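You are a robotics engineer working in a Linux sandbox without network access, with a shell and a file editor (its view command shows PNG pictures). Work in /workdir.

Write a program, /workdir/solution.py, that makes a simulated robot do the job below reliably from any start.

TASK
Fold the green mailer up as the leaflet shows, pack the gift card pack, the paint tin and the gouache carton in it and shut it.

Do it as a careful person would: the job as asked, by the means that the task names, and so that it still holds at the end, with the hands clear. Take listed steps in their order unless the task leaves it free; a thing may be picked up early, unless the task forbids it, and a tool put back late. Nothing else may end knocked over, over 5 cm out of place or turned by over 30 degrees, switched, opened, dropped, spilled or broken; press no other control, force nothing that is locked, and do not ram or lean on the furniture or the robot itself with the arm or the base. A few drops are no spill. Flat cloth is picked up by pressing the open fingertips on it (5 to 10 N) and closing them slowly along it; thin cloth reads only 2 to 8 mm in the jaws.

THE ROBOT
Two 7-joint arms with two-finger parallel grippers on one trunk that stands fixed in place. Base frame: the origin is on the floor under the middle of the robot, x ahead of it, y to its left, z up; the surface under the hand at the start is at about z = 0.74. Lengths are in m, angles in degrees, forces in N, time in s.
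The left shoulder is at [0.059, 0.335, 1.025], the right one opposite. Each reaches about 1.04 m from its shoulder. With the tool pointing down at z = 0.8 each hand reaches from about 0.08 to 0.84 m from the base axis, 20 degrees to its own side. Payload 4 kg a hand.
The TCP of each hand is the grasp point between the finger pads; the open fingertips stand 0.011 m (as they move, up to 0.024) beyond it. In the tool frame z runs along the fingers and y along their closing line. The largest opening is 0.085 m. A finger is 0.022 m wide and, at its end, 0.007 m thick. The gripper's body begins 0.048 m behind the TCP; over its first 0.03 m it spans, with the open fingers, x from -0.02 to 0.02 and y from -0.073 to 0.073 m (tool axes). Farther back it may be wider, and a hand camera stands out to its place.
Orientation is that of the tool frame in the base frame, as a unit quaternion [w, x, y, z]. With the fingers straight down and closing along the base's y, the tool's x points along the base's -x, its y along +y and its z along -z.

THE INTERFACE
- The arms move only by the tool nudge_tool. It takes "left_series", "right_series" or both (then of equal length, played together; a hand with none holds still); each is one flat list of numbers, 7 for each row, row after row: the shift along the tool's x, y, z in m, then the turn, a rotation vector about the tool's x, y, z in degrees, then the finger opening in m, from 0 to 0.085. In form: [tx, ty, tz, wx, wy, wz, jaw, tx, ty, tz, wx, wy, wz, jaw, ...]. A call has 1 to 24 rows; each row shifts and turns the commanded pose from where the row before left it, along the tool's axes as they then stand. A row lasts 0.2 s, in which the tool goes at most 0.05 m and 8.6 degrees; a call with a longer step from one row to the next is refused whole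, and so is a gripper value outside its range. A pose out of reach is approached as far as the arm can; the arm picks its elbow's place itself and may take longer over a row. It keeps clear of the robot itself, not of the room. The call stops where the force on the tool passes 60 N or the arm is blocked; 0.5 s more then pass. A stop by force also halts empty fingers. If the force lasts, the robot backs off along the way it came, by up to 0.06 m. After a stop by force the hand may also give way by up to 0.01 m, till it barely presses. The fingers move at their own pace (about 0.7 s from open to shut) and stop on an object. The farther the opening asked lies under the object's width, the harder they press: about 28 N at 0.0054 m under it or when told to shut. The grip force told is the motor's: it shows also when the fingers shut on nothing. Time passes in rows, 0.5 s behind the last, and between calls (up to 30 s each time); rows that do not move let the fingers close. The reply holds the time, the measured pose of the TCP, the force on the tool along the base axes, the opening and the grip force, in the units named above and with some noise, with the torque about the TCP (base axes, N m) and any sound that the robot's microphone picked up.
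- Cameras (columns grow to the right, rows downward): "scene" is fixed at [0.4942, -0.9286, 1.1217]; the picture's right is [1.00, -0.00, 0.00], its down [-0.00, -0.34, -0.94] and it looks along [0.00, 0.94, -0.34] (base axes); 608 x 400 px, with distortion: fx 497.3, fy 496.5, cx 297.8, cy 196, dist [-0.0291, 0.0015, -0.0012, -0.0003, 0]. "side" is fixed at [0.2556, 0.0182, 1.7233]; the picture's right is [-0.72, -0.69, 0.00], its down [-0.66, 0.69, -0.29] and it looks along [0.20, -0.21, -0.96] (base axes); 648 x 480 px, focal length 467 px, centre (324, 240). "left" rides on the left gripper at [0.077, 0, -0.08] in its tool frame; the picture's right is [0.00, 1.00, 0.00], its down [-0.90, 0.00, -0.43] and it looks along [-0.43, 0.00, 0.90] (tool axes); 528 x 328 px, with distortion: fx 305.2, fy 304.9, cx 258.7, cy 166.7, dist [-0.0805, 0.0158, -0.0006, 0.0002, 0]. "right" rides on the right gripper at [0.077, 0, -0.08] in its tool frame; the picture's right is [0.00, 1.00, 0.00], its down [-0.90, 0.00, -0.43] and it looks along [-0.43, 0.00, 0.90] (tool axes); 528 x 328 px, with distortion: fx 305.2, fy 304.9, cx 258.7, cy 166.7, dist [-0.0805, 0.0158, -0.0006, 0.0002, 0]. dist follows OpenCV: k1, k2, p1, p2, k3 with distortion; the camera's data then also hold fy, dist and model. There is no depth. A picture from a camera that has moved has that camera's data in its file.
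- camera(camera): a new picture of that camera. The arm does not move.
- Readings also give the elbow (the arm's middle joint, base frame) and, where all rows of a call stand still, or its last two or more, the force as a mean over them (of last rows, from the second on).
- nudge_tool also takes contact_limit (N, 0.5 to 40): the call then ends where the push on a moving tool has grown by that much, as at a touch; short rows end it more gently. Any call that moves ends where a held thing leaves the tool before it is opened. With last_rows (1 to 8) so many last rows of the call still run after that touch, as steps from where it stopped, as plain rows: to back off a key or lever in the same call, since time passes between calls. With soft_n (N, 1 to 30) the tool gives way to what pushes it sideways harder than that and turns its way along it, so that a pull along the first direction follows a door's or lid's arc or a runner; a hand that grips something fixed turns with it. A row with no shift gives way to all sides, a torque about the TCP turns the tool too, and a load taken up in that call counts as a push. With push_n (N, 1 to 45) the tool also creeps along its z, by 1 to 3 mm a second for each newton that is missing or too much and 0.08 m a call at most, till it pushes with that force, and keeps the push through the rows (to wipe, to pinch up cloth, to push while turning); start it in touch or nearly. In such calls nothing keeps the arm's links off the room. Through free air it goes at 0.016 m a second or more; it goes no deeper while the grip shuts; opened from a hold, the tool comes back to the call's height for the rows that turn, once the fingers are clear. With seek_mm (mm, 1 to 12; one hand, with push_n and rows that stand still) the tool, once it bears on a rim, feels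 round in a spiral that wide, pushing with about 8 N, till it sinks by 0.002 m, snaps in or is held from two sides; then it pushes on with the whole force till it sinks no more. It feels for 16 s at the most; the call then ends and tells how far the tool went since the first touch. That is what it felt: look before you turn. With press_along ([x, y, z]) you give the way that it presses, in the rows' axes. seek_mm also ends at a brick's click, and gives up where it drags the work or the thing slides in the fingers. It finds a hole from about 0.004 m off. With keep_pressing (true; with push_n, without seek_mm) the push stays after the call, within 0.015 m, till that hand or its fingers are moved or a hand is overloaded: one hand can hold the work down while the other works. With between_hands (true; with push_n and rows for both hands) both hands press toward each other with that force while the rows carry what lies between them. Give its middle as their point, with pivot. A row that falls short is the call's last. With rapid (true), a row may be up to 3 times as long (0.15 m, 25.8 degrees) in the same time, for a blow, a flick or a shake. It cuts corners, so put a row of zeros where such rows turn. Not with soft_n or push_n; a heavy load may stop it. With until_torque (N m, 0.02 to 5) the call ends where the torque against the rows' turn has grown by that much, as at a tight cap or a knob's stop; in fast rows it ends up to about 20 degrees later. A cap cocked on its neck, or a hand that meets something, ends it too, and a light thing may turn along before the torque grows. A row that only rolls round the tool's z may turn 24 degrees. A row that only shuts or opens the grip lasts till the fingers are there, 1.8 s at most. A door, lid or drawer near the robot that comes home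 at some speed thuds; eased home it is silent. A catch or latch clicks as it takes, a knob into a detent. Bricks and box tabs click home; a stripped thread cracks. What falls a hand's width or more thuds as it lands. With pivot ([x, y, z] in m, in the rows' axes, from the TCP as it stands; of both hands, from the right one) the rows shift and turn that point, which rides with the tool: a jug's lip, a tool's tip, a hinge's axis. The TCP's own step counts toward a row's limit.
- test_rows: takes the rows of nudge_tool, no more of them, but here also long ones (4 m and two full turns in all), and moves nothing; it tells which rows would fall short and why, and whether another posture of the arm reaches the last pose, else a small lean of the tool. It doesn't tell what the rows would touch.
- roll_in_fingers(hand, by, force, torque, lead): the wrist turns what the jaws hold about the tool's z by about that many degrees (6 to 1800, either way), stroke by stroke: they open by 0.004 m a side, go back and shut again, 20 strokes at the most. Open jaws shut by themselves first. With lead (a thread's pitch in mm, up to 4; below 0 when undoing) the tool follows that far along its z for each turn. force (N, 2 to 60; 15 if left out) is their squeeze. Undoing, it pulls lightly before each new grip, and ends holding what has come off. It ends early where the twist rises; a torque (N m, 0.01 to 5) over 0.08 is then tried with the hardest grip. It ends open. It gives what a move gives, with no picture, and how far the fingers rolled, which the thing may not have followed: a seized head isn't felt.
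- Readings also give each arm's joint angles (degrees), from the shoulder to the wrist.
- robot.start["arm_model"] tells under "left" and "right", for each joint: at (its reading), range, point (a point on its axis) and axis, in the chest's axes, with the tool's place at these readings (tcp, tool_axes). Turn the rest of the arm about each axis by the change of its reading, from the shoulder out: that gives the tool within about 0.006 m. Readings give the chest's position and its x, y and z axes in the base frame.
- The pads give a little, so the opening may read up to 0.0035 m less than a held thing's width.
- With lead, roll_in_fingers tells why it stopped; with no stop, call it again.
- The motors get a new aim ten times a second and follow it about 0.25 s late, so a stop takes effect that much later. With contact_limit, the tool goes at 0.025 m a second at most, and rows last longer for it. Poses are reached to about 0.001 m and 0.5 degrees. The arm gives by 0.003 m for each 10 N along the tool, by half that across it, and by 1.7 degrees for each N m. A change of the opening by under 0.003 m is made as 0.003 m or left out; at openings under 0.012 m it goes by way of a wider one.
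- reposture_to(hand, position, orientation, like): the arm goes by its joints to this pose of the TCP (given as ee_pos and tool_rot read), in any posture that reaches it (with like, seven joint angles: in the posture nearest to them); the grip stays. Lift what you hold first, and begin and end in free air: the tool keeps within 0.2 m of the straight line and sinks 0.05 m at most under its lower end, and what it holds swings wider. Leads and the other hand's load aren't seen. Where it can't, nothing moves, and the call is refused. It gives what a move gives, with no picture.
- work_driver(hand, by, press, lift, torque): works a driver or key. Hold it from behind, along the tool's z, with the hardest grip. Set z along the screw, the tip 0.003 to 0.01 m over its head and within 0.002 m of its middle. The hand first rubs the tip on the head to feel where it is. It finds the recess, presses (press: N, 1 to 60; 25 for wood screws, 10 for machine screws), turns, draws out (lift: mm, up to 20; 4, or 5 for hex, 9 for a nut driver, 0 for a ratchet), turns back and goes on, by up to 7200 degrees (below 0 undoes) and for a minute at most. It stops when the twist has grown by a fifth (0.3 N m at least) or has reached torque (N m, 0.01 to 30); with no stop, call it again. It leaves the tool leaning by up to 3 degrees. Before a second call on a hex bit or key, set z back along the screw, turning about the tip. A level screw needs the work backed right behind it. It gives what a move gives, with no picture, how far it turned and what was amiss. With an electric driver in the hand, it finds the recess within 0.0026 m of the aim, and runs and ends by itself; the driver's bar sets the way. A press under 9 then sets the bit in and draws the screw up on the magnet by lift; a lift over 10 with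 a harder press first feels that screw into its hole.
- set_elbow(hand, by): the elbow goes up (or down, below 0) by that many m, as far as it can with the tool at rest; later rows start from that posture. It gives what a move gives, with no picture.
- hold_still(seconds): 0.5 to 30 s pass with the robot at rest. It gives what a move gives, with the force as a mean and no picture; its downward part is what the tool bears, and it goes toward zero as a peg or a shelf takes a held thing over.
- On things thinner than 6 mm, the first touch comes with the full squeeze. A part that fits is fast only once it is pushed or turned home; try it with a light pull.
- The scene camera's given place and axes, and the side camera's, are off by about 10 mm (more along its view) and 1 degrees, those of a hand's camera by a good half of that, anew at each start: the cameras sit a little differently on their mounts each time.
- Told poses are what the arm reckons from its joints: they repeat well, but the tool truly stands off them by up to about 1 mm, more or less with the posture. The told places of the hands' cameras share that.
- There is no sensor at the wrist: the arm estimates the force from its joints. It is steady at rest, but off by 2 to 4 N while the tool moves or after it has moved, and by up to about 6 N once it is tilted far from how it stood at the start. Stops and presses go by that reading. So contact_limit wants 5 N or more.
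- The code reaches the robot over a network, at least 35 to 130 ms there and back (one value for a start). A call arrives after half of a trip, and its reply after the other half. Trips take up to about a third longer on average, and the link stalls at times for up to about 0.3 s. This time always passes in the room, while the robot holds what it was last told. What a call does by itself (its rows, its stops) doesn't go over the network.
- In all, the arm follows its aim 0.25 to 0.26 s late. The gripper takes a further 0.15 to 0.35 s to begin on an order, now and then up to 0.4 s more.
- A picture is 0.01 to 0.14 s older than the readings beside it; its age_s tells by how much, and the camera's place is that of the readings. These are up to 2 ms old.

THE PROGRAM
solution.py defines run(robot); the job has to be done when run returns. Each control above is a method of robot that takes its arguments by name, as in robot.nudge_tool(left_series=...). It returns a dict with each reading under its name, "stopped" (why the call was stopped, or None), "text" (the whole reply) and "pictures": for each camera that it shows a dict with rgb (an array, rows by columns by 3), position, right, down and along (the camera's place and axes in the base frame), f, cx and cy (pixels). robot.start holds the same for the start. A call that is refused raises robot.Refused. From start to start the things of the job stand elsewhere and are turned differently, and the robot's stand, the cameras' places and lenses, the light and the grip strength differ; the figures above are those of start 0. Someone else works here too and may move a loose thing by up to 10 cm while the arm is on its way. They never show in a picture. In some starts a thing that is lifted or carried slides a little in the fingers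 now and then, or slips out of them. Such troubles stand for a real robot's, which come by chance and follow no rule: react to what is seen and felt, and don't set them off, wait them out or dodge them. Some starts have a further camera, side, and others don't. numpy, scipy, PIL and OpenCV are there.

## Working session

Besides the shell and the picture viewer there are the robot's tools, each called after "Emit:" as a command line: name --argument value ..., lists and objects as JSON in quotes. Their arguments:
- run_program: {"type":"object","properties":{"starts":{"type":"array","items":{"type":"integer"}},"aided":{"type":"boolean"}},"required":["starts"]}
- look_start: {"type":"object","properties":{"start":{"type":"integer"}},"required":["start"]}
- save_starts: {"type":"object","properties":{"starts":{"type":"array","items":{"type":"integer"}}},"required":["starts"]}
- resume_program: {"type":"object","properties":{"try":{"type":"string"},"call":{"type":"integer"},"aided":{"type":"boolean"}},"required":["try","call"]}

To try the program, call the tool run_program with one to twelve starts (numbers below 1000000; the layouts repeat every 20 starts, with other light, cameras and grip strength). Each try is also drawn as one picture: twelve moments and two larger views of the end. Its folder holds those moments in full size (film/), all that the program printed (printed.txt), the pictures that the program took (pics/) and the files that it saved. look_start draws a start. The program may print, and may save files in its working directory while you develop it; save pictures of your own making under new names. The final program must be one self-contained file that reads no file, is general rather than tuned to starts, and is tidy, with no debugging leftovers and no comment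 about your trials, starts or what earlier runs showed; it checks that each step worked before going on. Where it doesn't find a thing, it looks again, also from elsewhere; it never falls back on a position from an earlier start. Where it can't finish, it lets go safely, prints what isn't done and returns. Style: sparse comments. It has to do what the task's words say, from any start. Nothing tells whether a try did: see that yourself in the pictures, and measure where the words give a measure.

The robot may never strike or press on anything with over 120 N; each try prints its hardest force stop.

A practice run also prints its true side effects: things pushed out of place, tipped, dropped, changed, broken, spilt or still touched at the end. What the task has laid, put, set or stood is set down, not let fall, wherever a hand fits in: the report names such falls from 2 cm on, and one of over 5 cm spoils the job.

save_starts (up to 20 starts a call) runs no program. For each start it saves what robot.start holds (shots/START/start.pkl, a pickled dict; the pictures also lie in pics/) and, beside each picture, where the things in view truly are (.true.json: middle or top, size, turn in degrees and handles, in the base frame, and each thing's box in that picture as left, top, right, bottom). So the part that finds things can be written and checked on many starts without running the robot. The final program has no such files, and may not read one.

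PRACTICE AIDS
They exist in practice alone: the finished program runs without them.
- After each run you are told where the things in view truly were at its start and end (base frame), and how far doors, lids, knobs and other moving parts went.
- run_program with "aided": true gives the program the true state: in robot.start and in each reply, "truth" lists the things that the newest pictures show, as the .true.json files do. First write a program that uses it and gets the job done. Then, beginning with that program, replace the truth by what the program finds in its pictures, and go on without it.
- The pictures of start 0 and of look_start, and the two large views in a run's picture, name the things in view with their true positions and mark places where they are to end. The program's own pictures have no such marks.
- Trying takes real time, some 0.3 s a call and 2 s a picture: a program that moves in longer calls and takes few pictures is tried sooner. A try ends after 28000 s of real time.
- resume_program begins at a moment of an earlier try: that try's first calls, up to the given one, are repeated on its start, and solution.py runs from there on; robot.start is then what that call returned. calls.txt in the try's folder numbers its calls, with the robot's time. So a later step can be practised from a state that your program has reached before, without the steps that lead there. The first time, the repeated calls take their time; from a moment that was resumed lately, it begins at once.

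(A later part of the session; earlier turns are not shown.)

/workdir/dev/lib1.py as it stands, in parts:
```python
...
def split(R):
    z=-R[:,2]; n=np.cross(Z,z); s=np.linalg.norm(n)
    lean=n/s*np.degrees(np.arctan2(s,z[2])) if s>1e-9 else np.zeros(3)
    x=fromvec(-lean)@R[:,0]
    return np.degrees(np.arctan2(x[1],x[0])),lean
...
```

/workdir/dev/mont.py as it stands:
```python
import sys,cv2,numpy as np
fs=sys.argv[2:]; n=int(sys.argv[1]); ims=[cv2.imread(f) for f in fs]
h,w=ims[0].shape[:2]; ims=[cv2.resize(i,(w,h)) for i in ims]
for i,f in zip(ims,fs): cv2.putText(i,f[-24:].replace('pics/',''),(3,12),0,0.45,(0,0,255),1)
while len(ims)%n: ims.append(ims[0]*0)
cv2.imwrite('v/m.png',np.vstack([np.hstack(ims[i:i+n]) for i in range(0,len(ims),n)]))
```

View /workdir/v/m103.png

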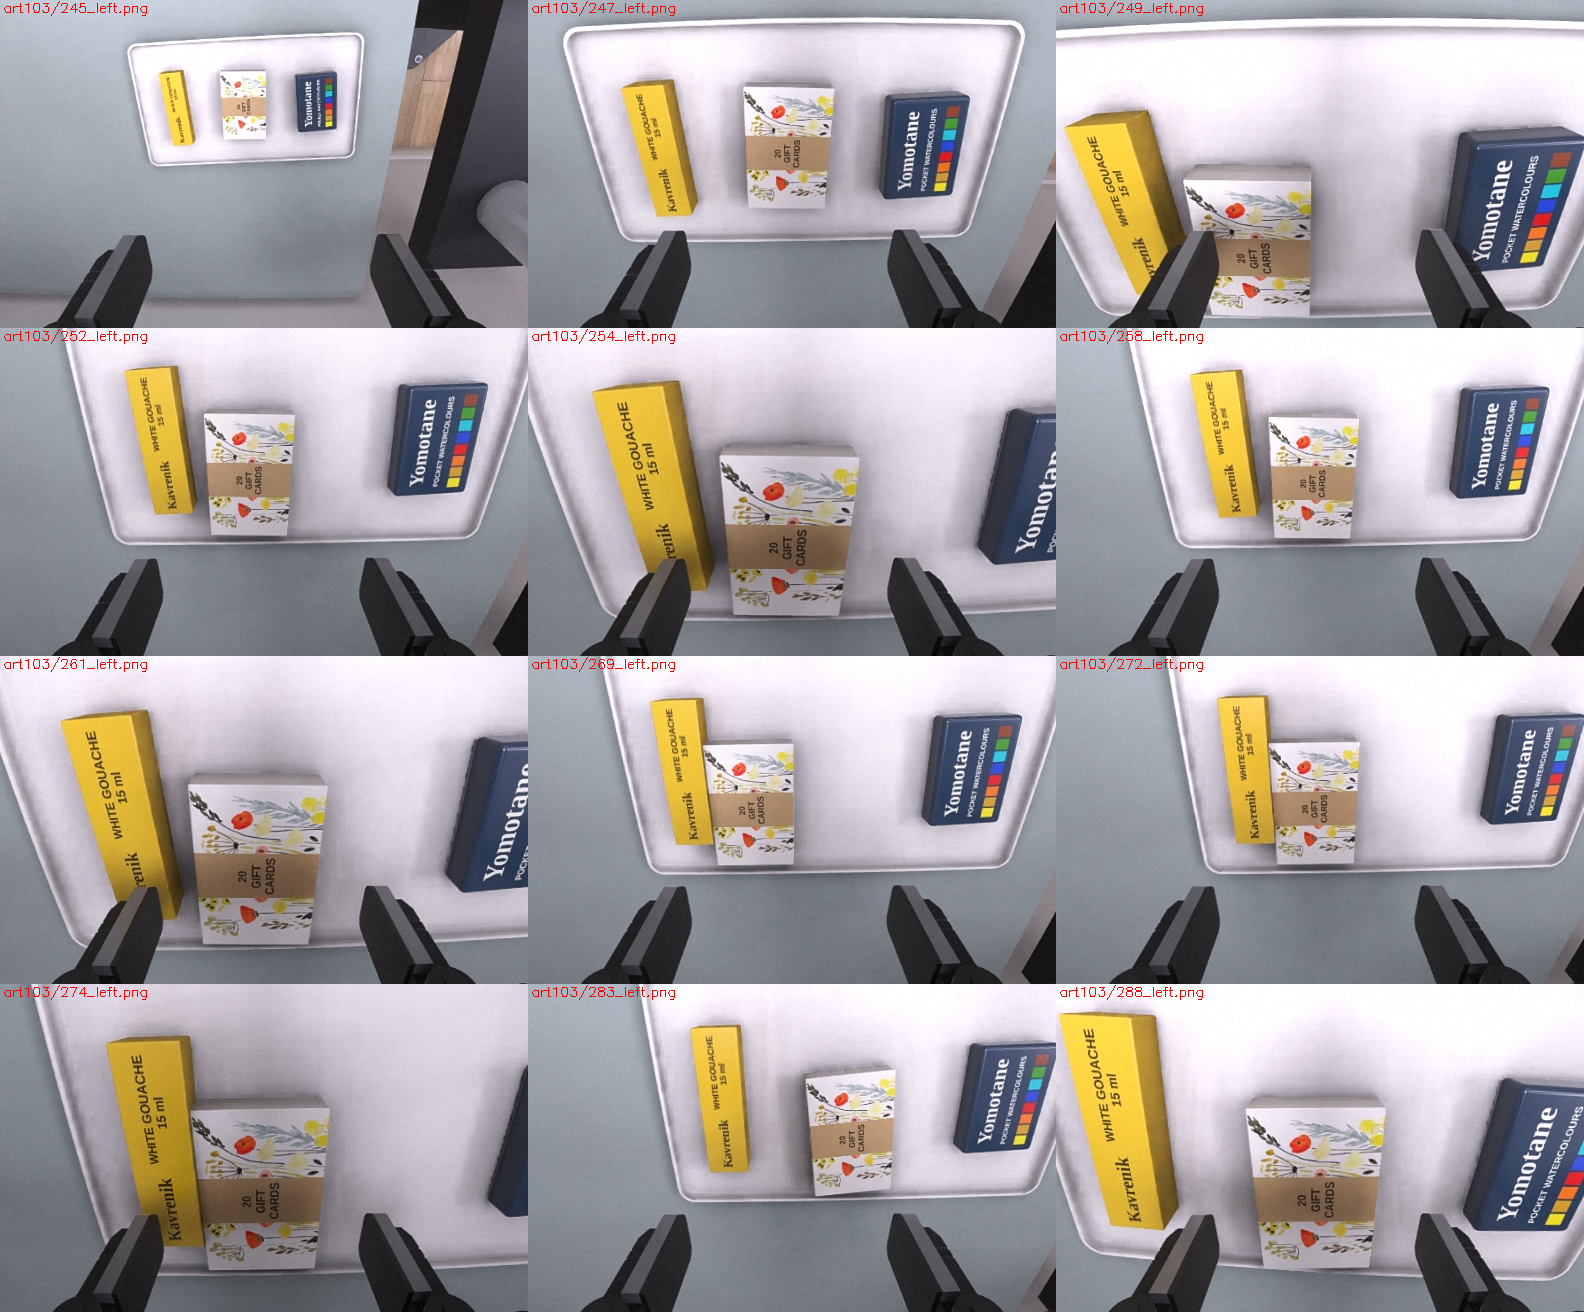

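Emit:
run_program --starts '[106,107,108,109,110,111,112]'

```text
start 106: the program ran to its end; ended at 547 s after 303 calls; force stops 0; side effects: none; picture: runs/068_start106/film.png
truly, at the start (base frame, m): green mailer middle [0.446, -0.133, 0.741], turned -118.0 degrees; gift card pack middle [0.448, 0.2, 0.752], turned -111.0 degrees; green mailer inside top [0.45, -0.135, 0.743], turned -118.0 degrees; paint tin middle [0.363, 0.23, 0.752], turned -106.0 degrees; gouache carton middle [0.526, 0.172, 0.753], turned -107.0 degrees; green mailer back wall middle [0.522, -0.174, 0.741], turned to -0.0 degrees (shut 90.0, open 0.0); goods tray middle [0.443, 0.201, 0.745], turned -109.0 degrees; green mailer right back ear middle [0.469, -0.269, 0.741], turned to 0.0 degrees (shut 90.0, open 0.0); green mailer lid middle [0.595, -0.214, 0.741], turned to -0.0 degrees (shut 90.0, open 0.0); green mailer right lid wing middle [0.548, -0.302, 0.741], turned to 0.0 degrees (shut 90.0, open 0.0); green mailer right outer wall middle [0.389, -0.239, 0.741], turned to -0.0 degrees (shut 90.0, open 0.0); green mailer right wall top middle [0.373, -0.27, 0.741], turned to 0.0 degrees (shut 90.0, open 0.0); green mailer left back ear middle [0.572, -0.077, 0.741], turned to 0.0 degrees (shut 90.0, open 0.0); green mailer left lid wing middle [0.643, -0.125, 0.741], turned to 0.0 degrees (shut 90.0, open 0.0); green mailer left inner wall middle [0.536, 0.033, 0.741], turned to 0.0 degrees (shut 90.0, open 0.0); green mailer right inner wall middle [0.357, -0.3, 0.741], turned to 0.0 degrees (shut 90.0, open 0.0)
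truly, at the end (base frame, m): green mailer middle [0.42, -0.208, 0.741], turned -90.0 degrees; gift card pack middle [0.423, -0.233, 0.751], turned 179.0 degrees; green mailer inside top [0.424, -0.208, 0.743], turned -90.0 degrees; paint tin middle [0.423, -0.239, 0.767], turned 180.0 degrees; gouache carton middle [0.423, -0.174, 0.752], turned 180.0 degrees; green mailer left wall top middle [0.42, -0.123, 0.805], turned to 88.6 degrees (shut 90.0, open 0.0); green mailer left outer wall middle [0.42, -0.119, 0.773], turned to 89.6 degrees (shut 90.0, open 0.0); green mailer right wall top middle [0.419, -0.293, 0.804], turned to 92.7 degrees (shut 90.0, open 0.0); green mailer left inner wall middle [0.42, -0.127, 0.774], turned to 90.7 degrees (shut 90.0, open 0.0); green mailer left lid wing middle [0.421, -0.134, 0.779], turned to 98.0 degrees (shut 90.0, open 0.0); green mailer left front ear middle [0.389, -0.123, 0.772], turned to 89.5 degrees (shut 90.0, open 0.0); green mailer left back ear middle [0.449, -0.123, 0.771], turned to 89.5 degrees (shut 90.0, open 0.0); green mailer right front ear middle [0.389, -0.293, 0.772], turned to 89.5 degrees (shut 90.0, open 0.0); green mailer right outer wall middle [0.419, -0.296, 0.773], turned to 89.6 degrees (shut 90.0, open 0.0); green mailer right lid wing middle [0.421, -0.282, 0.779], turned to 97.1 degrees (shut 90.0, open 0.0); green mailer right inner wall middle [0.419, -0.289, 0.773], turned to 86.6 degrees (shut 90.0, open 0.0)
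truly, parts that move: green mailer back wall turns from 90 (shut) to 0 (open) degrees: -0 at the start, -0 to 162 on the way, 91.2 at the end; green mailer right back ear turns from 90 (shut) to 0 (open) degrees: 0 at the start, -76.7 to 158.1 on the way, 89.5 at the end; green mailer lid turns from 90 (shut) to 0 (open) degrees: -0 at the start, -59.9 to 91.3 on the way, 91.3 at the end; green mailer right lid wing turns from 90 (shut) to 0 (open) degrees: 0 at the start, 0 to 171.3 on the way, 97.1 at the end; green mailer right outer wall turns from 90 (shut) to 0 (open) degrees: -0 at the start, -0 to 90.4 on the way, 89.6 at the end; green mailer right wall top turns from 90 (shut) to 0 (open) degrees: 0 at the start, 0 to 98.8 on the way, 92.7 at the end; green mailer left back ear turns from 90 (shut) to 0 (open) degrees: 0 at the start, -76.7 to 154.9 on the way, 89.5 at the end; green mailer left lid wing turns from 90 (shut) to 0 (open) degrees: 0 at the start, 0 to 171.3 on the way, 98 at the end
The mailer is folded, packed and shut.

start 107: the program ran to its end; ended at 571 s after 302 calls; force stops 0; side effects: none; picture: runs/068_start107/film.png
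truly, at the start (base frame, m): green mailer middle [0.366, -0.242, 0.741], turned -91.0 degrees; gift card pack middle [0.443, 0.134, 0.752], turned -83.0 degrees; green mailer inside top [0.37, -0.242, 0.743], turned -91.0 degrees; paint tin middle [0.354, 0.119, 0.752], turned -78.0 degrees; gouache carton middle [0.525, 0.147, 0.753], turned -79.0 degrees; goods tray middle [0.438, 0.133, 0.745], turned -81.0 degrees; green mailer back wall middle [0.451, -0.243, 0.741], turned to -0.0 degrees (shut 90.0, open 0.0); green mailer lid middle [0.535, -0.244, 0.741], turned to -0.0 degrees (shut 90.0, open 0.0); green mailer right back ear middle [0.448, -0.352, 0.741], turned to 0.0 degrees (shut 90.0, open 0.0); green mailer right lid wing middle [0.534, -0.344, 0.741], turned to 0.0 degrees (shut 90.0, open 0.0); green mailer left back ear middle [0.451, -0.134, 0.741], turned to 0.0 degrees (shut 90.0, open 0.0); green mailer right outer wall middle [0.364, -0.362, 0.741], turned to -0.0 degrees (shut 90.0, open 0.0); green mailer left lid wing middle [0.537, -0.144, 0.741], turned to 0.0 degrees (shut 90.0, open 0.0); green mailer tuck flap middle [0.615, -0.245, 0.741], turned to -0.0 degrees (shut 90.0, open 0.0); green mailer left inner wall middle [0.368, -0.053, 0.741], turned to 0.0 degrees (shut 90.0, open 0.0); green mailer right wall top middle [0.364, -0.397, 0.741], turned to 0.0 degrees (shut 90.0, open 0.0)
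truly, at the end (base frame, m): green mailer middle [0.421, -0.209, 0.741], turned -90.0 degrees; gift card pack middle [0.421, -0.23, 0.751], turned -179.0 degrees; green mailer inside top [0.425, -0.209, 0.743], turned -90.0 degrees; paint tin middle [0.423, -0.237, 0.767], turned -180.0 degrees; gouache carton middle [0.42, -0.174, 0.752], turned 180.0 degrees; green mailer left wall top middle [0.42, -0.124, 0.804], turned to 91.8 degrees (shut 90.0, open 0.0); green mailer left outer wall middle [0.42, -0.121, 0.773], turned to 89.6 degrees (shut 90.0, open 0.0); green mailer right wall top middle [0.421, -0.295, 0.804], turned to 92.5 degrees (shut 90.0, open 0.0); green mailer left lid wing middle [0.422, -0.135, 0.779], turned to 97.7 degrees (shut 90.0, open 0.0); green mailer left inner wall middle [0.42, -0.128, 0.773], turned to 87.6 degrees (shut 90.0, open 0.0); green mailer left front ear middle [0.39, -0.124, 0.772], turned to 89.5 degrees (shut 90.0, open 0.0); green mailer left back ear middle [0.45, -0.124, 0.771], turned to 89.5 degrees (shut 90.0, open 0.0); green mailer right front ear middle [0.39, -0.295, 0.772], turned to 89.5 degrees (shut 90.0, open 0.0); green mailer right outer wall middle [0.421, -0.298, 0.773], turned to 89.6 degrees (shut 90.0, open 0.0); green mailer right lid wing middle [0.422, -0.284, 0.779], turned to 96.1 degrees (shut 90.0, open 0.0); green mailer right inner wall middle [0.421, -0.291, 0.773], turned to 86.8 degrees (shut 90.0, open 0.0)
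truly, parts that move: green mailer back wall turns from 90 (shut) to 0 (open) degrees: -0 at the start, -0 to 161.6 on the way, 91.1 at the end; green mailer lid turns from 90 (shut) to 0 (open) degrees: -0 at the start, -59.2 to 91.4 on the way, 91.4 at the end; green mailer right back ear turns from 90 (shut) to 0 (open) degrees: 0 at the start, -75.7 to 155.3 on the way, 89.5 at the end; green mailer right lid wing turns from 90 (shut) to 0 (open) degrees: 0 at the start, 0 to 168.4 on the way, 96.1 at the end; green mailer left back ear turns from 90 (shut) to 0 (open) degrees: 0 at the start, -75.7 to 155.2 on the way, 89.5 at the end; green mailer right outer wall turns from 90 (shut) to 0 (open) degrees: -0 at the start, -0 to 90.4 on the way, 89.6 at the end; green mailer left lid wing turns from 90 (shut) to 0 (open) degrees: 0 at the start, 0 to 170.5 on the way, 97.7 at the end; green mailer tuck flap turns from 90 (shut) to 0 (open) degrees: -0 at the start, -12.4 to 111.9 on the way, 88.2 at the end
The mailer is folded, packed and shut.

start 108: the program ran to its end; ended at 566 s after 310 calls; force stops 0; side effects: none; picture: runs/068_start108/film.png
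truly, at the start (base frame, m): green mailer middle [0.476, -0.147, 0.741], turned -61.0 degrees; gift card pack middle [0.527, 0.204, 0.752], turned -111.0 degrees; green mailer inside top [0.48, -0.145, 0.743], turned -61.0 degrees; paint tin middle [0.442, 0.233, 0.752], turned -106.0 degrees; gouache carton middle [0.606, 0.177, 0.753], turned -107.0 degrees; green mailer back wall middle [0.551, -0.106, 0.741], turned to -0.0 degrees (shut 90.0, open 0.0); green mailer right back ear middle [0.603, -0.201, 0.741], turned to 0.0 degrees (shut 90.0, open 0.0); green mailer right outer wall middle [0.535, -0.252, 0.741], turned to -0.0 degrees (shut 90.0, open 0.0); green mailer front wall middle [0.402, -0.189, 0.741], turned to 0.0 degrees (shut 90.0, open 0.0); green mailer right wall top middle [0.552, -0.283, 0.741], turned to 0.0 degrees (shut 90.0, open 0.0); green mailer lid middle [0.625, -0.065, 0.741], turned to -0.0 degrees (shut 90.0, open 0.0); green mailer right front ear middle [0.456, -0.283, 0.741], turned to -0.0 degrees (shut 90.0, open 0.0); goods tray middle [0.523, 0.205, 0.745], turned -109.0 degrees; green mailer left back ear middle [0.497, -0.011, 0.741], turned to 0.0 degrees (shut 90.0, open 0.0); green mailer left outer wall middle [0.418, -0.042, 0.741], turned to -0.0 degrees (shut 90.0, open 0.0); green mailer right lid wing middle [0.673, -0.152, 0.741], turned to 0.0 degrees (shut 90.0, open 0.0)
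truly, at the end (base frame, m): green mailer middle [0.422, -0.208, 0.741], turned -90.0 degrees; gift card pack middle [0.423, -0.232, 0.751], turned -180.0 degrees; green mailer inside top [0.426, -0.208, 0.743], turned -90.0 degrees; paint tin middle [0.425, -0.239, 0.767], turned -180.0 degrees; gouache carton middle [0.424, -0.175, 0.752], turned -179.0 degrees; green mailer left wall top middle [0.421, -0.123, 0.804], turned to 90.5 degrees (shut 90.0, open 0.0); green mailer left outer wall middle [0.421, -0.12, 0.773], turned to 89.6 degrees (shut 90.0, open 0.0); green mailer right wall top middle [0.422, -0.294, 0.805], turned to 88.6 degrees (shut 90.0, open 0.0); green mailer left lid wing middle [0.423, -0.134, 0.779], turned to 96.6 degrees (shut 90.0, open 0.0); green mailer left inner wall middle [0.421, -0.127, 0.773], turned to 88.9 degrees (shut 90.0, open 0.0); green mailer left front ear middle [0.391, -0.123, 0.772], turned to 89.5 degrees (shut 90.0, open 0.0); green mailer left back ear middle [0.451, -0.123, 0.771], turned to 89.5 degrees (shut 90.0, open 0.0); green mailer right front ear middle [0.391, -0.294, 0.772], turned to 89.5 degrees (shut 90.0, open 0.0); green mailer right outer wall middle [0.422, -0.297, 0.773], turned to 89.6 degrees (shut 90.0, open 0.0); green mailer right lid wing middle [0.423, -0.283, 0.779], turned to 96.3 degrees (shut 90.0, open 0.0); green mailer right inner wall middle [0.422, -0.29, 0.774], turned to 90.8 degrees (shut 90.0, open 0.0)
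truly, parts that move: green mailer back wall turns from 90 (shut) to 0 (open) degrees: -0 at the start, -0 to 162 on the way, 91 at the end; green mailer right back ear turns from 90 (shut) to 0 (open) degrees: 0 at the start, -76.8 to 151 on the way, 89.5 at the end; green mailer right outer wall turns from 90 (shut) to 0 (open) degrees: -0 at the start, -0 to 90.4 on the way, 89.6 at the end; green mailer front wall turns from 90 (shut) to 0 (open) degrees: 0 at the start, 0 to 104.6 on the way, 89.3 at the end; green mailer right wall top turns from 90 (shut) to 0 (open) degrees: 0 at the start, 0 to 98.1 on the way, 88.6 at the end; green mailer lid turns from 90 (shut) to 0 (open) degrees: -0 at the start, -59.7 to 91.5 on the way, 91.4 at the end; green mailer right front ear turns from 90 (shut) to 0 (open) degrees: -0 at the start, -0 to 156.2 on the way, 89.5 at the end; green mailer left back ear turns from 90 (shut) to 0 (open) degrees: 0 at the start, -76.8 to 154.8 on the way, 89.5 at the end
The mailer is folded, packed and shut.

start 109: the program ran to its end; ended at 582 s after 308 calls; force stops 0; side effects: none; picture: runs/068_start109/film.png
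truly, at the start (base frame, m): green mailer middle [0.4, -0.213, 0.741], turned -118.0 degrees; gift card pack middle [0.437, 0.161, 0.752], turned -78.0 degrees; green mailer inside top [0.404, -0.215, 0.743], turned -118.0 degrees; paint tin middle [0.35, 0.14, 0.752], turned -73.0 degrees; gouache carton middle [0.518, 0.181, 0.753], turned -74.0 degrees; goods tray middle [0.433, 0.16, 0.745], turned -76.0 degrees; green mailer back wall middle [0.476, -0.254, 0.741], turned to -0.0 degrees (shut 90.0, open 0.0); green mailer left back ear middle [0.526, -0.157, 0.741], turned to 0.0 degrees (shut 90.0, open 0.0); green mailer lid middle [0.55, -0.293, 0.741], turned to -0.0 degrees (shut 90.0, open 0.0); green mailer left lid wing middle [0.597, -0.205, 0.741], turned to 0.0 degrees (shut 90.0, open 0.0); green mailer left outer wall middle [0.457, -0.108, 0.741], turned to -0.0 degrees (shut 90.0, open 0.0); green mailer right back ear middle [0.424, -0.349, 0.741], turned to 0.0 degrees (shut 90.0, open 0.0); green mailer left wall top middle [0.473, -0.077, 0.741], turned to 0.0 degrees (shut 90.0, open 0.0); green mailer right lid wing middle [0.503, -0.382, 0.741], turned to 0.0 degrees (shut 90.0, open 0.0); green mailer tuck flap middle [0.621, -0.331, 0.741], turned to -0.0 degrees (shut 90.0, open 0.0); green mailer right outer wall middle [0.344, -0.319, 0.741], turned to -0.0 degrees (shut 90.0, open 0.0)
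truly, at the end (base frame, m): green mailer middle [0.419, -0.208, 0.741], turned -89.0 degrees; gift card pack middle [0.422, -0.229, 0.751], turned -179.0 degrees; green mailer inside top [0.423, -0.208, 0.743], turned -89.0 degrees; paint tin middle [0.424, -0.235, 0.767], turned -180.0 degrees; gouache carton middle [0.424, -0.174, 0.752], turned -180.0 degrees; green mailer left wall top middle [0.419, -0.123, 0.804], turned to 91.8 degrees (shut 90.0, open 0.0); green mailer left outer wall middle [0.419, -0.12, 0.773], turned to 89.6 degrees (shut 90.0, open 0.0); green mailer right wall top middle [0.42, -0.293, 0.804], turned to 92.9 degrees (shut 90.0, open 0.0); green mailer left lid wing middle [0.42, -0.134, 0.779], turned to 96.2 degrees (shut 90.0, open 0.0); green mailer left inner wall middle [0.419, -0.127, 0.773], turned to 87.5 degrees (shut 90.0, open 0.0); green mailer left front ear middle [0.388, -0.123, 0.772], turned to 89.5 degrees (shut 90.0, open 0.0); green mailer left back ear middle [0.448, -0.123, 0.771], turned to 89.5 degrees (shut 90.0, open 0.0); green mailer right front ear middle [0.39, -0.294, 0.772], turned to 89.5 degrees (shut 90.0, open 0.0); green mailer right outer wall middle [0.42, -0.297, 0.773], turned to 89.6 degrees (shut 90.0, open 0.0); green mailer right lid wing middle [0.421, -0.283, 0.779], turned to 95.3 degrees (shut 90.0, open 0.0); green mailer right inner wall middle [0.42, -0.29, 0.773], turned to 86.5 degrees (shut 90.0, open 0.0)
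truly, parts that move: green mailer back wall turns from 90 (shut) to 0 (open) degrees: -0 at the start, -0 to 162 on the way, 91.1 at the end; green mailer left back ear turns from 90 (shut) to 0 (open) degrees: 0 at the start, -76.7 to 157.8 on the way, 89.5 at the end; green mailer lid turns from 90 (shut) to 0 (open) degrees: -0 at the start, -60.1 to 91.3 on the way, 91.3 at the end; green mailer left lid wing turns from 90 (shut) to 0 (open) degrees: 0 at the start, 0 to 168.8 on the way, 96.2 at the end; green mailer left outer wall turns from 90 (shut) to 0 (open) degrees: -0 at the start, -0 to 90.4 on the way, 89.6 at the end; green mailer right back ear turns from 90 (shut) to 0 (open) degrees: 0 at the start, -76.7 to 156.9 on the way, 89.5 at the end; green mailer left wall top turns from 90 (shut) to 0 (open) degrees: 0 at the start, 0 to 99.6 on the way, 91.8 at the end; green mailer right lid wing turns from 90 (shut) to 0 (open) degrees: 0 at the start, 0 to 167.3 on the way, 95.3 at the end
The mailer is folded, packed and shut.

start 110: the program ran to its end; ended at 570 s after 315 calls; force stops 0; side effects: none; picture: runs/068_start110/film.png
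truly, at the start (base frame, m): green mailer middle [0.468, -0.167, 0.741], turned -112.0 degrees; gift card pack middle [0.447, 0.143, 0.752], turned -85.0 degrees; green mailer inside top [0.472, -0.168, 0.743], turned -112.0 degrees; paint tin middle [0.358, 0.131, 0.752], turned -80.0 degrees; gouache carton middle [0.529, 0.153, 0.753], turned -81.0 degrees; green mailer back wall middle [0.548, -0.199, 0.741], turned to -0.0 degrees (shut 90.0, open 0.0); green mailer right back ear middle [0.506, -0.299, 0.741], turned to 0.0 degrees (shut 90.0, open 0.0); green mailer right outer wall middle [0.423, -0.278, 0.741], turned to -0.0 degrees (shut 90.0, open 0.0); green mailer lid middle [0.625, -0.23, 0.741], turned to -0.0 degrees (shut 90.0, open 0.0); green mailer front wall middle [0.389, -0.135, 0.741], turned to 0.0 degrees (shut 90.0, open 0.0); green mailer right wall top middle [0.41, -0.31, 0.741], turned to 0.0 degrees (shut 90.0, open 0.0); green mailer left back ear middle [0.587, -0.097, 0.741], turned to 0.0 degrees (shut 90.0, open 0.0); green mailer right lid wing middle [0.588, -0.323, 0.741], turned to 0.0 degrees (shut 90.0, open 0.0); green mailer left outer wall middle [0.513, -0.055, 0.741], turned to -0.0 degrees (shut 90.0, open 0.0); goods tray middle [0.442, 0.142, 0.745], turned -83.0 degrees; green mailer right front ear middle [0.349, -0.236, 0.741], turned to -0.0 degrees (shut 90.0, open 0.0)
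truly, at the end (base frame, m): green mailer middle [0.419, -0.208, 0.741], turned -90.0 degrees; gift card pack middle [0.42, -0.232, 0.751], turned 180.0 degrees; green mailer inside top [0.423, -0.208, 0.743], turned -90.0 degrees; paint tin middle [0.421, -0.238, 0.767], turned 179.0 degrees; gouache carton middle [0.419, -0.174, 0.752], turned 180.0 degrees; green mailer left wall top middle [0.419, -0.123, 0.805], turned to 90.0 degrees (shut 90.0, open 0.0); green mailer left outer wall middle [0.419, -0.119, 0.773], turned to 89.6 degrees (shut 90.0, open 0.0); green mailer right wall top middle [0.419, -0.293, 0.804], turned to 92.5 degrees (shut 90.0, open 0.0); green mailer left lid wing middle [0.42, -0.134, 0.779], turned to 97.7 degrees (shut 90.0, open 0.0); green mailer left inner wall middle [0.419, -0.127, 0.774], turned to 89.3 degrees (shut 90.0, open 0.0); green mailer left front ear middle [0.389, -0.123, 0.772], turned to 89.5 degrees (shut 90.0, open 0.0); green mailer left back ear middle [0.449, -0.123, 0.771], turned to 89.5 degrees (shut 90.0, open 0.0); green mailer right front ear middle [0.388, -0.293, 0.772], turned to 89.5 degrees (shut 90.0, open 0.0); green mailer right outer wall middle [0.419, -0.296, 0.773], turned to 89.6 degrees (shut 90.0, open 0.0); green mailer right lid wing middle [0.42, -0.282, 0.779], turned to 97.8 degrees (shut 90.0, open 0.0); green mailer right inner wall middle [0.419, -0.289, 0.773], turned to 86.8 degrees (shut 90.0, open 0.0)
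truly, parts that move: green mailer back wall turns from 90 (shut) to 0 (open) degrees: -0 at the start, -0 to 162 on the way, 91.1 at the end; green mailer right back ear turns from 90 (shut) to 0 (open) degrees: 0 at the start, -76.9 to 154.4 on the way, 89.5 at the end; green mailer right outer wall turns from 90 (shut) to 0 (open) degrees: -0 at the start, -0 to 90.4 on the way, 89.6 at the end; green mailer lid turns from 90 (shut) to 0 (open) degrees: -0 at the start, -59.7 to 91.4 on the way, 91.3 at the end; green mailer front wall turns from 90 (shut) to 0 (open) degrees: 0 at the start, 0 to 104.9 on the way, 89.2 at the end; green mailer right wall top turns from 90 (shut) to 0 (open) degrees: 0 at the start, 0 to 98.8 on the way, 92.5 at the end; green mailer left back ear turns from 90 (shut) to 0 (open) degrees: 0 at the start, -76.9 to 155.5 on the way, 89.5 at the end; green mailer right lid wing turns from 90 (shut) to 0 (open) degrees: 0 at the start, 0 to 171.5 on the way, 97.8 at the end
The mailer is folded, packed and shut.

start 111: the program ran to its end; ended at 563 s after 302 calls; force stops 0; side effects: none; picture: runs/068_start111/film.png
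truly, at the start (base frame, m): green mailer middle [0.379, -0.17, 0.741], turned -45.0 degrees; gift card pack middle [0.42, 0.194, 0.752], turned -101.0 degrees; green mailer inside top [0.382, -0.167, 0.743], turned -45.0 degrees; paint tin middle [0.331, 0.208, 0.752], turned -96.0 degrees; gouache carton middle [0.502, 0.182, 0.753], turned -97.0 degrees; green mailer right back ear middle [0.516, -0.187, 0.741], turned to 0.0 degrees (shut 90.0, open 0.0); green mailer right outer wall middle [0.465, -0.255, 0.741], turned to -0.0 degrees (shut 90.0, open 0.0); green mailer right wall top middle [0.489, -0.279, 0.741], turned to 0.0 degrees (shut 90.0, open 0.0); green mailer right inner wall middle [0.514, -0.303, 0.741], turned to 0.0 degrees (shut 90.0, open 0.0); green mailer right lid wing middle [0.57, -0.12, 0.741], turned to 0.0 degrees (shut 90.0, open 0.0); green mailer back wall middle [0.44, -0.109, 0.741], turned to -0.0 degrees (shut 90.0, open 0.0); green mailer right front ear middle [0.397, -0.307, 0.741], turned to -0.0 degrees (shut 90.0, open 0.0); green mailer lid middle [0.499, -0.05, 0.741], turned to -0.0 degrees (shut 90.0, open 0.0); green mailer front wall middle [0.319, -0.231, 0.741], turned to 0.0 degrees (shut 90.0, open 0.0); goods tray middle [0.415, 0.195, 0.745], turned -99.0 degrees; green mailer left back ear middle [0.361, -0.034, 0.741], turned to 0.0 degrees (shut 90.0, open 0.0)
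truly, at the end (base frame, m): green mailer middle [0.42, -0.209, 0.741], turned -90.0 degrees; gift card pack middle [0.421, -0.232, 0.751], turned 180.0 degrees; green mailer inside top [0.424, -0.209, 0.743], turned -90.0 degrees; paint tin middle [0.423, -0.239, 0.767], turned -180.0 degrees; gouache carton middle [0.422, -0.175, 0.752], turned 180.0 degrees; green mailer left wall top middle [0.42, -0.124, 0.804], turned to 91.7 degrees (shut 90.0, open 0.0); green mailer left outer wall middle [0.42, -0.121, 0.773], turned to 89.6 degrees (shut 90.0, open 0.0); green mailer right wall top middle [0.42, -0.295, 0.804], turned to 91.3 degrees (shut 90.0, open 0.0); green mailer left lid wing middle [0.421, -0.135, 0.779], turned to 96.0 degrees (shut 90.0, open 0.0); green mailer left inner wall middle [0.42, -0.128, 0.773], turned to 87.7 degrees (shut 90.0, open 0.0); green mailer left front ear middle [0.39, -0.124, 0.772], turned to 89.5 degrees (shut 90.0, open 0.0); green mailer left back ear middle [0.45, -0.124, 0.771], turned to 89.5 degrees (shut 90.0, open 0.0); green mailer right front ear middle [0.389, -0.294, 0.772], turned to 89.5 degrees (shut 90.0, open 0.0); green mailer right outer wall middle [0.42, -0.298, 0.773], turned to 89.6 degrees (shut 90.0, open 0.0); green mailer right lid wing middle [0.421, -0.283, 0.779], turned to 98.9 degrees (shut 90.0, open 0.0); green mailer right inner wall middle [0.42, -0.291, 0.773], turned to 88.0 degrees (shut 90.0, open 0.0)
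truly, parts that move: green mailer right back ear turns from 90 (shut) to 0 (open) degrees: 0 at the start, -76.4 to 156.2 on the way, 89.5 at the end; green mailer right outer wall turns from 90 (shut) to 0 (open) degrees: -0 at the start, -0 to 90.4 on the way, 89.6 at the end; green mailer right wall top turns from 90 (shut) to 0 (open) degrees: 0 at the start, 0 to 98.6 on the way, 91.3 at the end; green mailer right inner wall turns from 90 (shut) to 0 (open) degrees: 0 at the start, 0 to 109.9 on the way, 88 at the end; green mailer right lid wing turns from 90 (shut) to 0 (open) degrees: 0 at the start, 0 to 172 on the way, 98.9 at the end; green mailer back wall turns from 90 (shut) to 0 (open) degrees: -0 at the start, -0 to 161.9 on the way, 91 at the end; green mailer right front ear turns from 90 (shut) to 0 (open) degrees: -0 at the start, -0 to 155.1 on the way, 89.5 at the end; green mailer lid turns from 90 (shut) to 0 (open) degrees: -0 at the start, -59.4 to 91.5 on the way, 91.5 at the end
The mailer is folded, packed and shut.

start 112: the program ran to its end; ended at 536 s after 287 calls; force stops 0; side effects: none; picture: runs/068_start112/film.png
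truly, at the start (base frame, m): green mailer middle [0.355, -0.195, 0.741], turned -75.0 degrees; gift card pack middle [0.411, 0.167, 0.752], turned -101.0 degrees; green mailer inside top [0.358, -0.194, 0.743], turned -75.0 degrees; paint tin middle [0.322, 0.181, 0.752], turned -96.0 degrees; gouache carton middle [0.493, 0.155, 0.753], turned -97.0 degrees; green mailer right lid wing middle [0.544, -0.249, 0.741], turned to 0.0 degrees (shut 90.0, open 0.0); green mailer right back ear middle [0.463, -0.279, 0.741], turned to 0.0 degrees (shut 90.0, open 0.0); green mailer right wall top middle [0.394, -0.345, 0.741], turned to 0.0 degrees (shut 90.0, open 0.0); green mailer right inner wall middle [0.402, -0.378, 0.741], turned to 0.0 degrees (shut 90.0, open 0.0); green mailer right outer wall middle [0.385, -0.311, 0.741], turned to -0.0 degrees (shut 90.0, open 0.0); green mailer lid middle [0.519, -0.152, 0.741], turned to -0.0 degrees (shut 90.0, open 0.0); green mailer back wall middle [0.438, -0.173, 0.741], turned to -0.0 degrees (shut 90.0, open 0.0); green mailer tuck flap middle [0.596, -0.132, 0.741], turned to -0.0 degrees (shut 90.0, open 0.0); goods tray middle [0.406, 0.168, 0.745], turned -99.0 degrees; green mailer right front ear middle [0.301, -0.321, 0.741], turned to -0.0 degrees (shut 90.0, open 0.0); green mailer left lid wing middle [0.493, -0.055, 0.741], turned to 0.0 degrees (shut 90.0, open 0.0)
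truly, at the end (base frame, m): green mailer middle [0.417, -0.209, 0.741], turned -90.0 degrees; gift card pack middle [0.422, -0.234, 0.751], turned 180.0 degrees; green mailer inside top [0.421, -0.209, 0.743], turned -90.0 degrees; paint tin middle [0.424, -0.24, 0.767], turned -180.0 degrees; gouache carton middle [0.423, -0.175, 0.752], turned 180.0 degrees; green mailer left wall top middle [0.418, -0.124, 0.804], turned to 91.7 degrees (shut 90.0, open 0.0); green mailer left outer wall middle [0.418, -0.121, 0.773], turned to 89.6 degrees (shut 90.0, open 0.0); green mailer right wall top middle [0.417, -0.295, 0.804], turned to 91.4 degrees (shut 90.0, open 0.0); green mailer left lid wing middle [0.419, -0.136, 0.779], turned to 98.4 degrees (shut 90.0, open 0.0); green mailer left inner wall middle [0.418, -0.128, 0.773], turned to 87.7 degrees (shut 90.0, open 0.0); green mailer left front ear middle [0.387, -0.124, 0.772], turned to 89.5 degrees (shut 90.0, open 0.0); green mailer left back ear middle [0.447, -0.124, 0.771], turned to 89.5 degrees (shut 90.0, open 0.0); green mailer right front ear middle [0.387, -0.295, 0.772], turned to 89.5 degrees (shut 90.0, open 0.0); green mailer right outer wall middle [0.417, -0.298, 0.773], turned to 89.6 degrees (shut 90.0, open 0.0); green mailer right lid wing middle [0.419, -0.284, 0.779], turned to 96.4 degrees (shut 90.0, open 0.0); green mailer right inner wall middle [0.417, -0.291, 0.773], turned to 87.9 degrees (shut 90.0, open 0.0)
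truly, parts that move: green mailer right lid wing turns from 90 (shut) to 0 (open) degrees: 0 at the start, 0 to 169.8 on the way, 96.4 at the end; green mailer right back ear turns from 90 (shut) to 0 (open) degrees: 0 at the start, -76.1 to 150.6 on the way, 89.5 at the end; green mailer right wall top turns from 90 (shut) to 0 (open) degrees: 0 at the start, 0 to 99.1 on the way, 91.4 at the end; green mailer right inner wall turns from 90 (shut) to 0 (open) degrees: 0 at the start, 0 to 109.6 on the way, 87.9 at the end; green mailer right outer wall turns from 90 (shut) to 0 (open) degrees: -0 at the start, -0 to 90.4 on the way, 89.6 at the end; green mailer lid turns from 90 (shut) to 0 (open) degrees: -0 at the start, -59.6 to 91.4 on the way, 91.4 at the end; green mailer back wall turns from 90 (shut) to 0 (open) degrees: -0 at the start, -0 to 161.8 on the way, 91.1 at the end; green mailer tuck flap turns from 90 (shut) to 0 (open) degrees: -0 at the start, -0.9 to 113.9 on the way, 88.2 at the end
The mailer is folded, packed and shut.
```

```bash
cd /workdir && cat > dev/ends.py <<'E'
import glob,sys,cv2,numpy as np
ims=[]
for d in sorted(x for p in sys.argv[1:] for x in glob.glob('runs/'+p)):
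    c=[l.split() for l in open(d+'/calls.txt')]
    s=''.join({'nudge_tool':'.','camera':'C','reposture_to':'R'}[x[3]] for x in c)
    import re
    s=re.sub(r'\.{15,}',lambda m:f'[{len(m.group())}]',s)
    print(d[5:],s)
    im=cv2.imread(sorted(glob.glob(d+'/pics/*_right.png'))[-1])[60:328,120:430].copy()
    cv2.putText(im,d[-3:],(4,20),0,0.7,(0,0,255),2); ims.append(im)
while len(ims)%5: ims.append(ims[0]*0)
cv2.imwrite('v/ends.png',np.vstack([np.hstack(ims[i:i+5]) for i in range(0,len(ims),5)]))
E
python3 dev/ends.py '067*' '068*'
```

```text
067_start100 RR.CC..CC..CC.CC.CC.....CC.CC.....CC..CC[27]C[142]C.CC.C...C.C.C....C.C.....C...C.C.C....C.C.....C...C.C.C....C...C...C..C.C.C....C.C.....C..C.C..C[20]CC...CC
067_start101 RR.CC..CC..CC.CC.CC......CC.CC.....CC..CC[27]C[131]C.CC.C...C.C.C....C.C.....C...C.C.C....C.C.....C...C.C.C....C.C.....C..C.C..C[20]CC...CC
067_start102 RR.CC..CC..CC.CC.CC.....CC..CC[27]C[147]C.CC.C...C.C.C....C.C.....C...C.C.C....C.C.....C...C.C.C....C.C.....C..C.C..C[22]CC...CC
067_start103 RR.CC..CC..CC.CC.CC.....CC..CC[27]C[138]C.CC.C...C.C.C..C.C...C.C.......C..C.C.......C..C.C....C.C.....C...C.C.C....C.C.....C...C.C.C....C.C.....C..C.C..C[20]CC...CC
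067_start104 RR.CC..CC..CC.CC.CC.....CC..CC[27]C[127]C.CC.C...C.C.C....C.C.....C...C.C.C....C.C.....C...C.C.C....C.C.....C..C.C..C[20]CC...CC
067_start105 RR.CC..CC..CC.CC.CC......CC.CC.....CC..CC[27]C[139]C.CC.C...C.C.C....C.C.....C...C.C.C....C.C.....C...C.C.C....C.C.....C..C.C..C[20]CC...CC
068_start106 RR.CC..CC..CC.CC.CC.....CC..CC[27]C[141]C.CC.C...C.C.C....C.C.....C...C.C.C....C.C.....C...C.C.C....C.C.....C..C.C..C[20]CC...CC
068_start107 RR.CC..CC..CC.CC.CC.....CC..CC[27]C[139]C.CC.C...C.C.C....C.C.....C...C.C.C....C.C.....C...C.C.C....C.C.....C..C.C..C[21]CC...CC
068_start108 RR.CC..CC..CC.CC.CC.....CC.CC.....CC..CC[27]C[137]C.CC.C...C.C.C....C.C.....C...C.C.C....C.C.....C...C.C.C....C.C.....C..C.C..C[21]CC...CC
068_start109 RR.CC..CC..CC.CC.CC.....CC.CC.....CC..CC[27]C[135]C.CC.C...C.C.C....C.C.....C...C.C.C....C.C.....C...C.C.C....C.C.....C..C.C..C[21]CC...CC
068_start110 RR.CC..CC..CC.CC.CC.....CC..CC[27]C[133]C.CC.C...C.C.C....C.C.....C...C.C.C......C...C.C..C.C....C.C.....C...C.C.C....C.C.....C..C.C..C[22]CC...CC
068_start111 RR.CC..CC..CC.CC.CC.....CC.CC.....CC..CC[27]C[129]C.CC.C...C.C.C....C.C.....C...C.C.C....C.C.....C...C.C.C....C.C.....C..C.C..C[21]CC...CC
068_start112 RR.CC..CC..CC.CC.CC.....CC..CC[27]C[124]C.CC.C...C.C.C....C.C.....C...C.C.C....C.C.....C...C.C.C....C.C.....C..C.C..C[21]CC...CC
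```

View /workdir/v/ends.png

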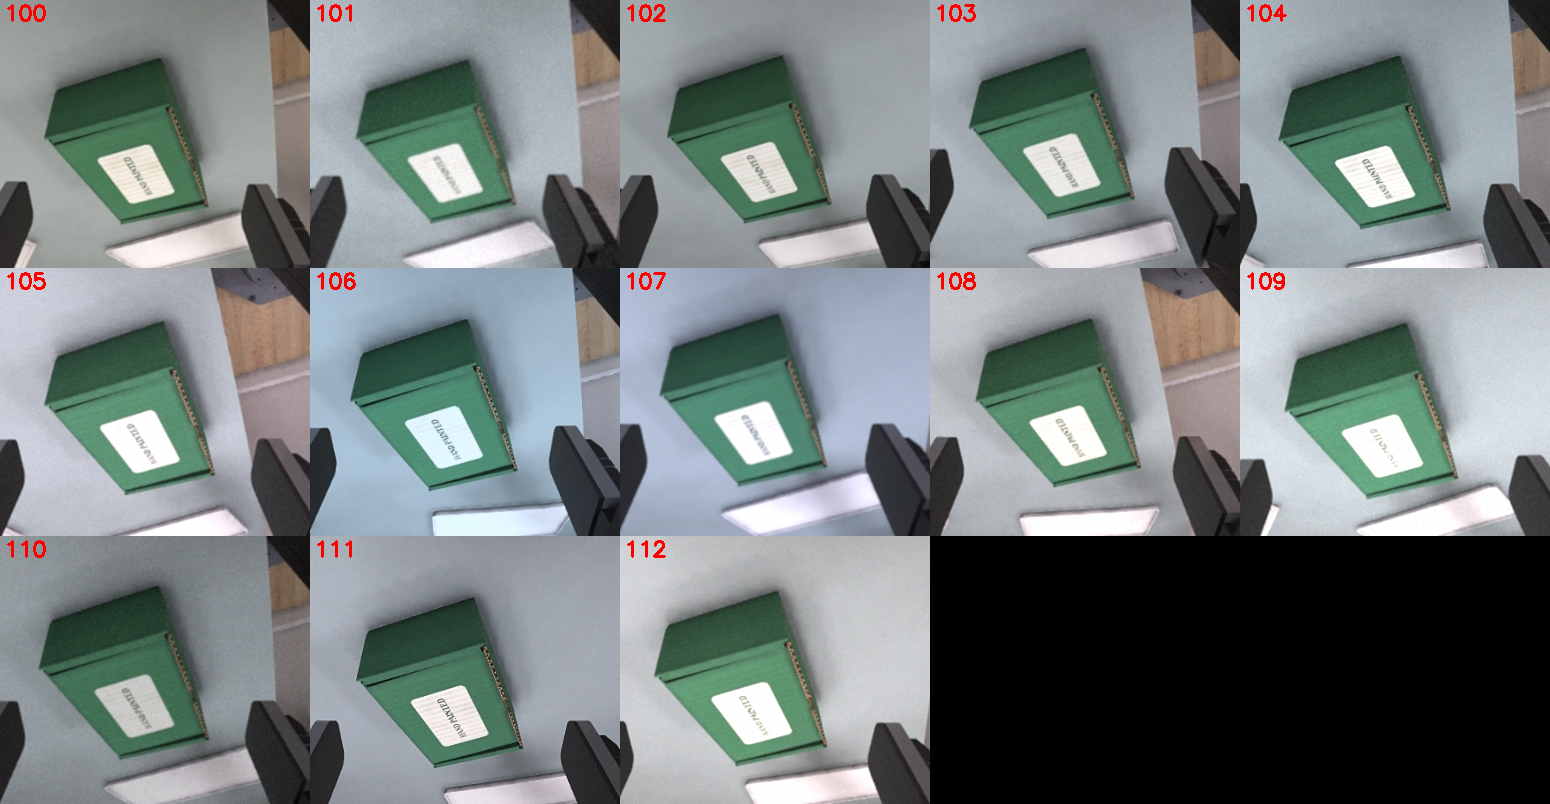

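```bash
cd /workdir && p=runs/068_start110/pics; python3 dev/mont.py 3 $(ls $p/*_left.png | tail -14 | head -6) && cp v/m.png v/m110.png
```

```text
(no output)
```

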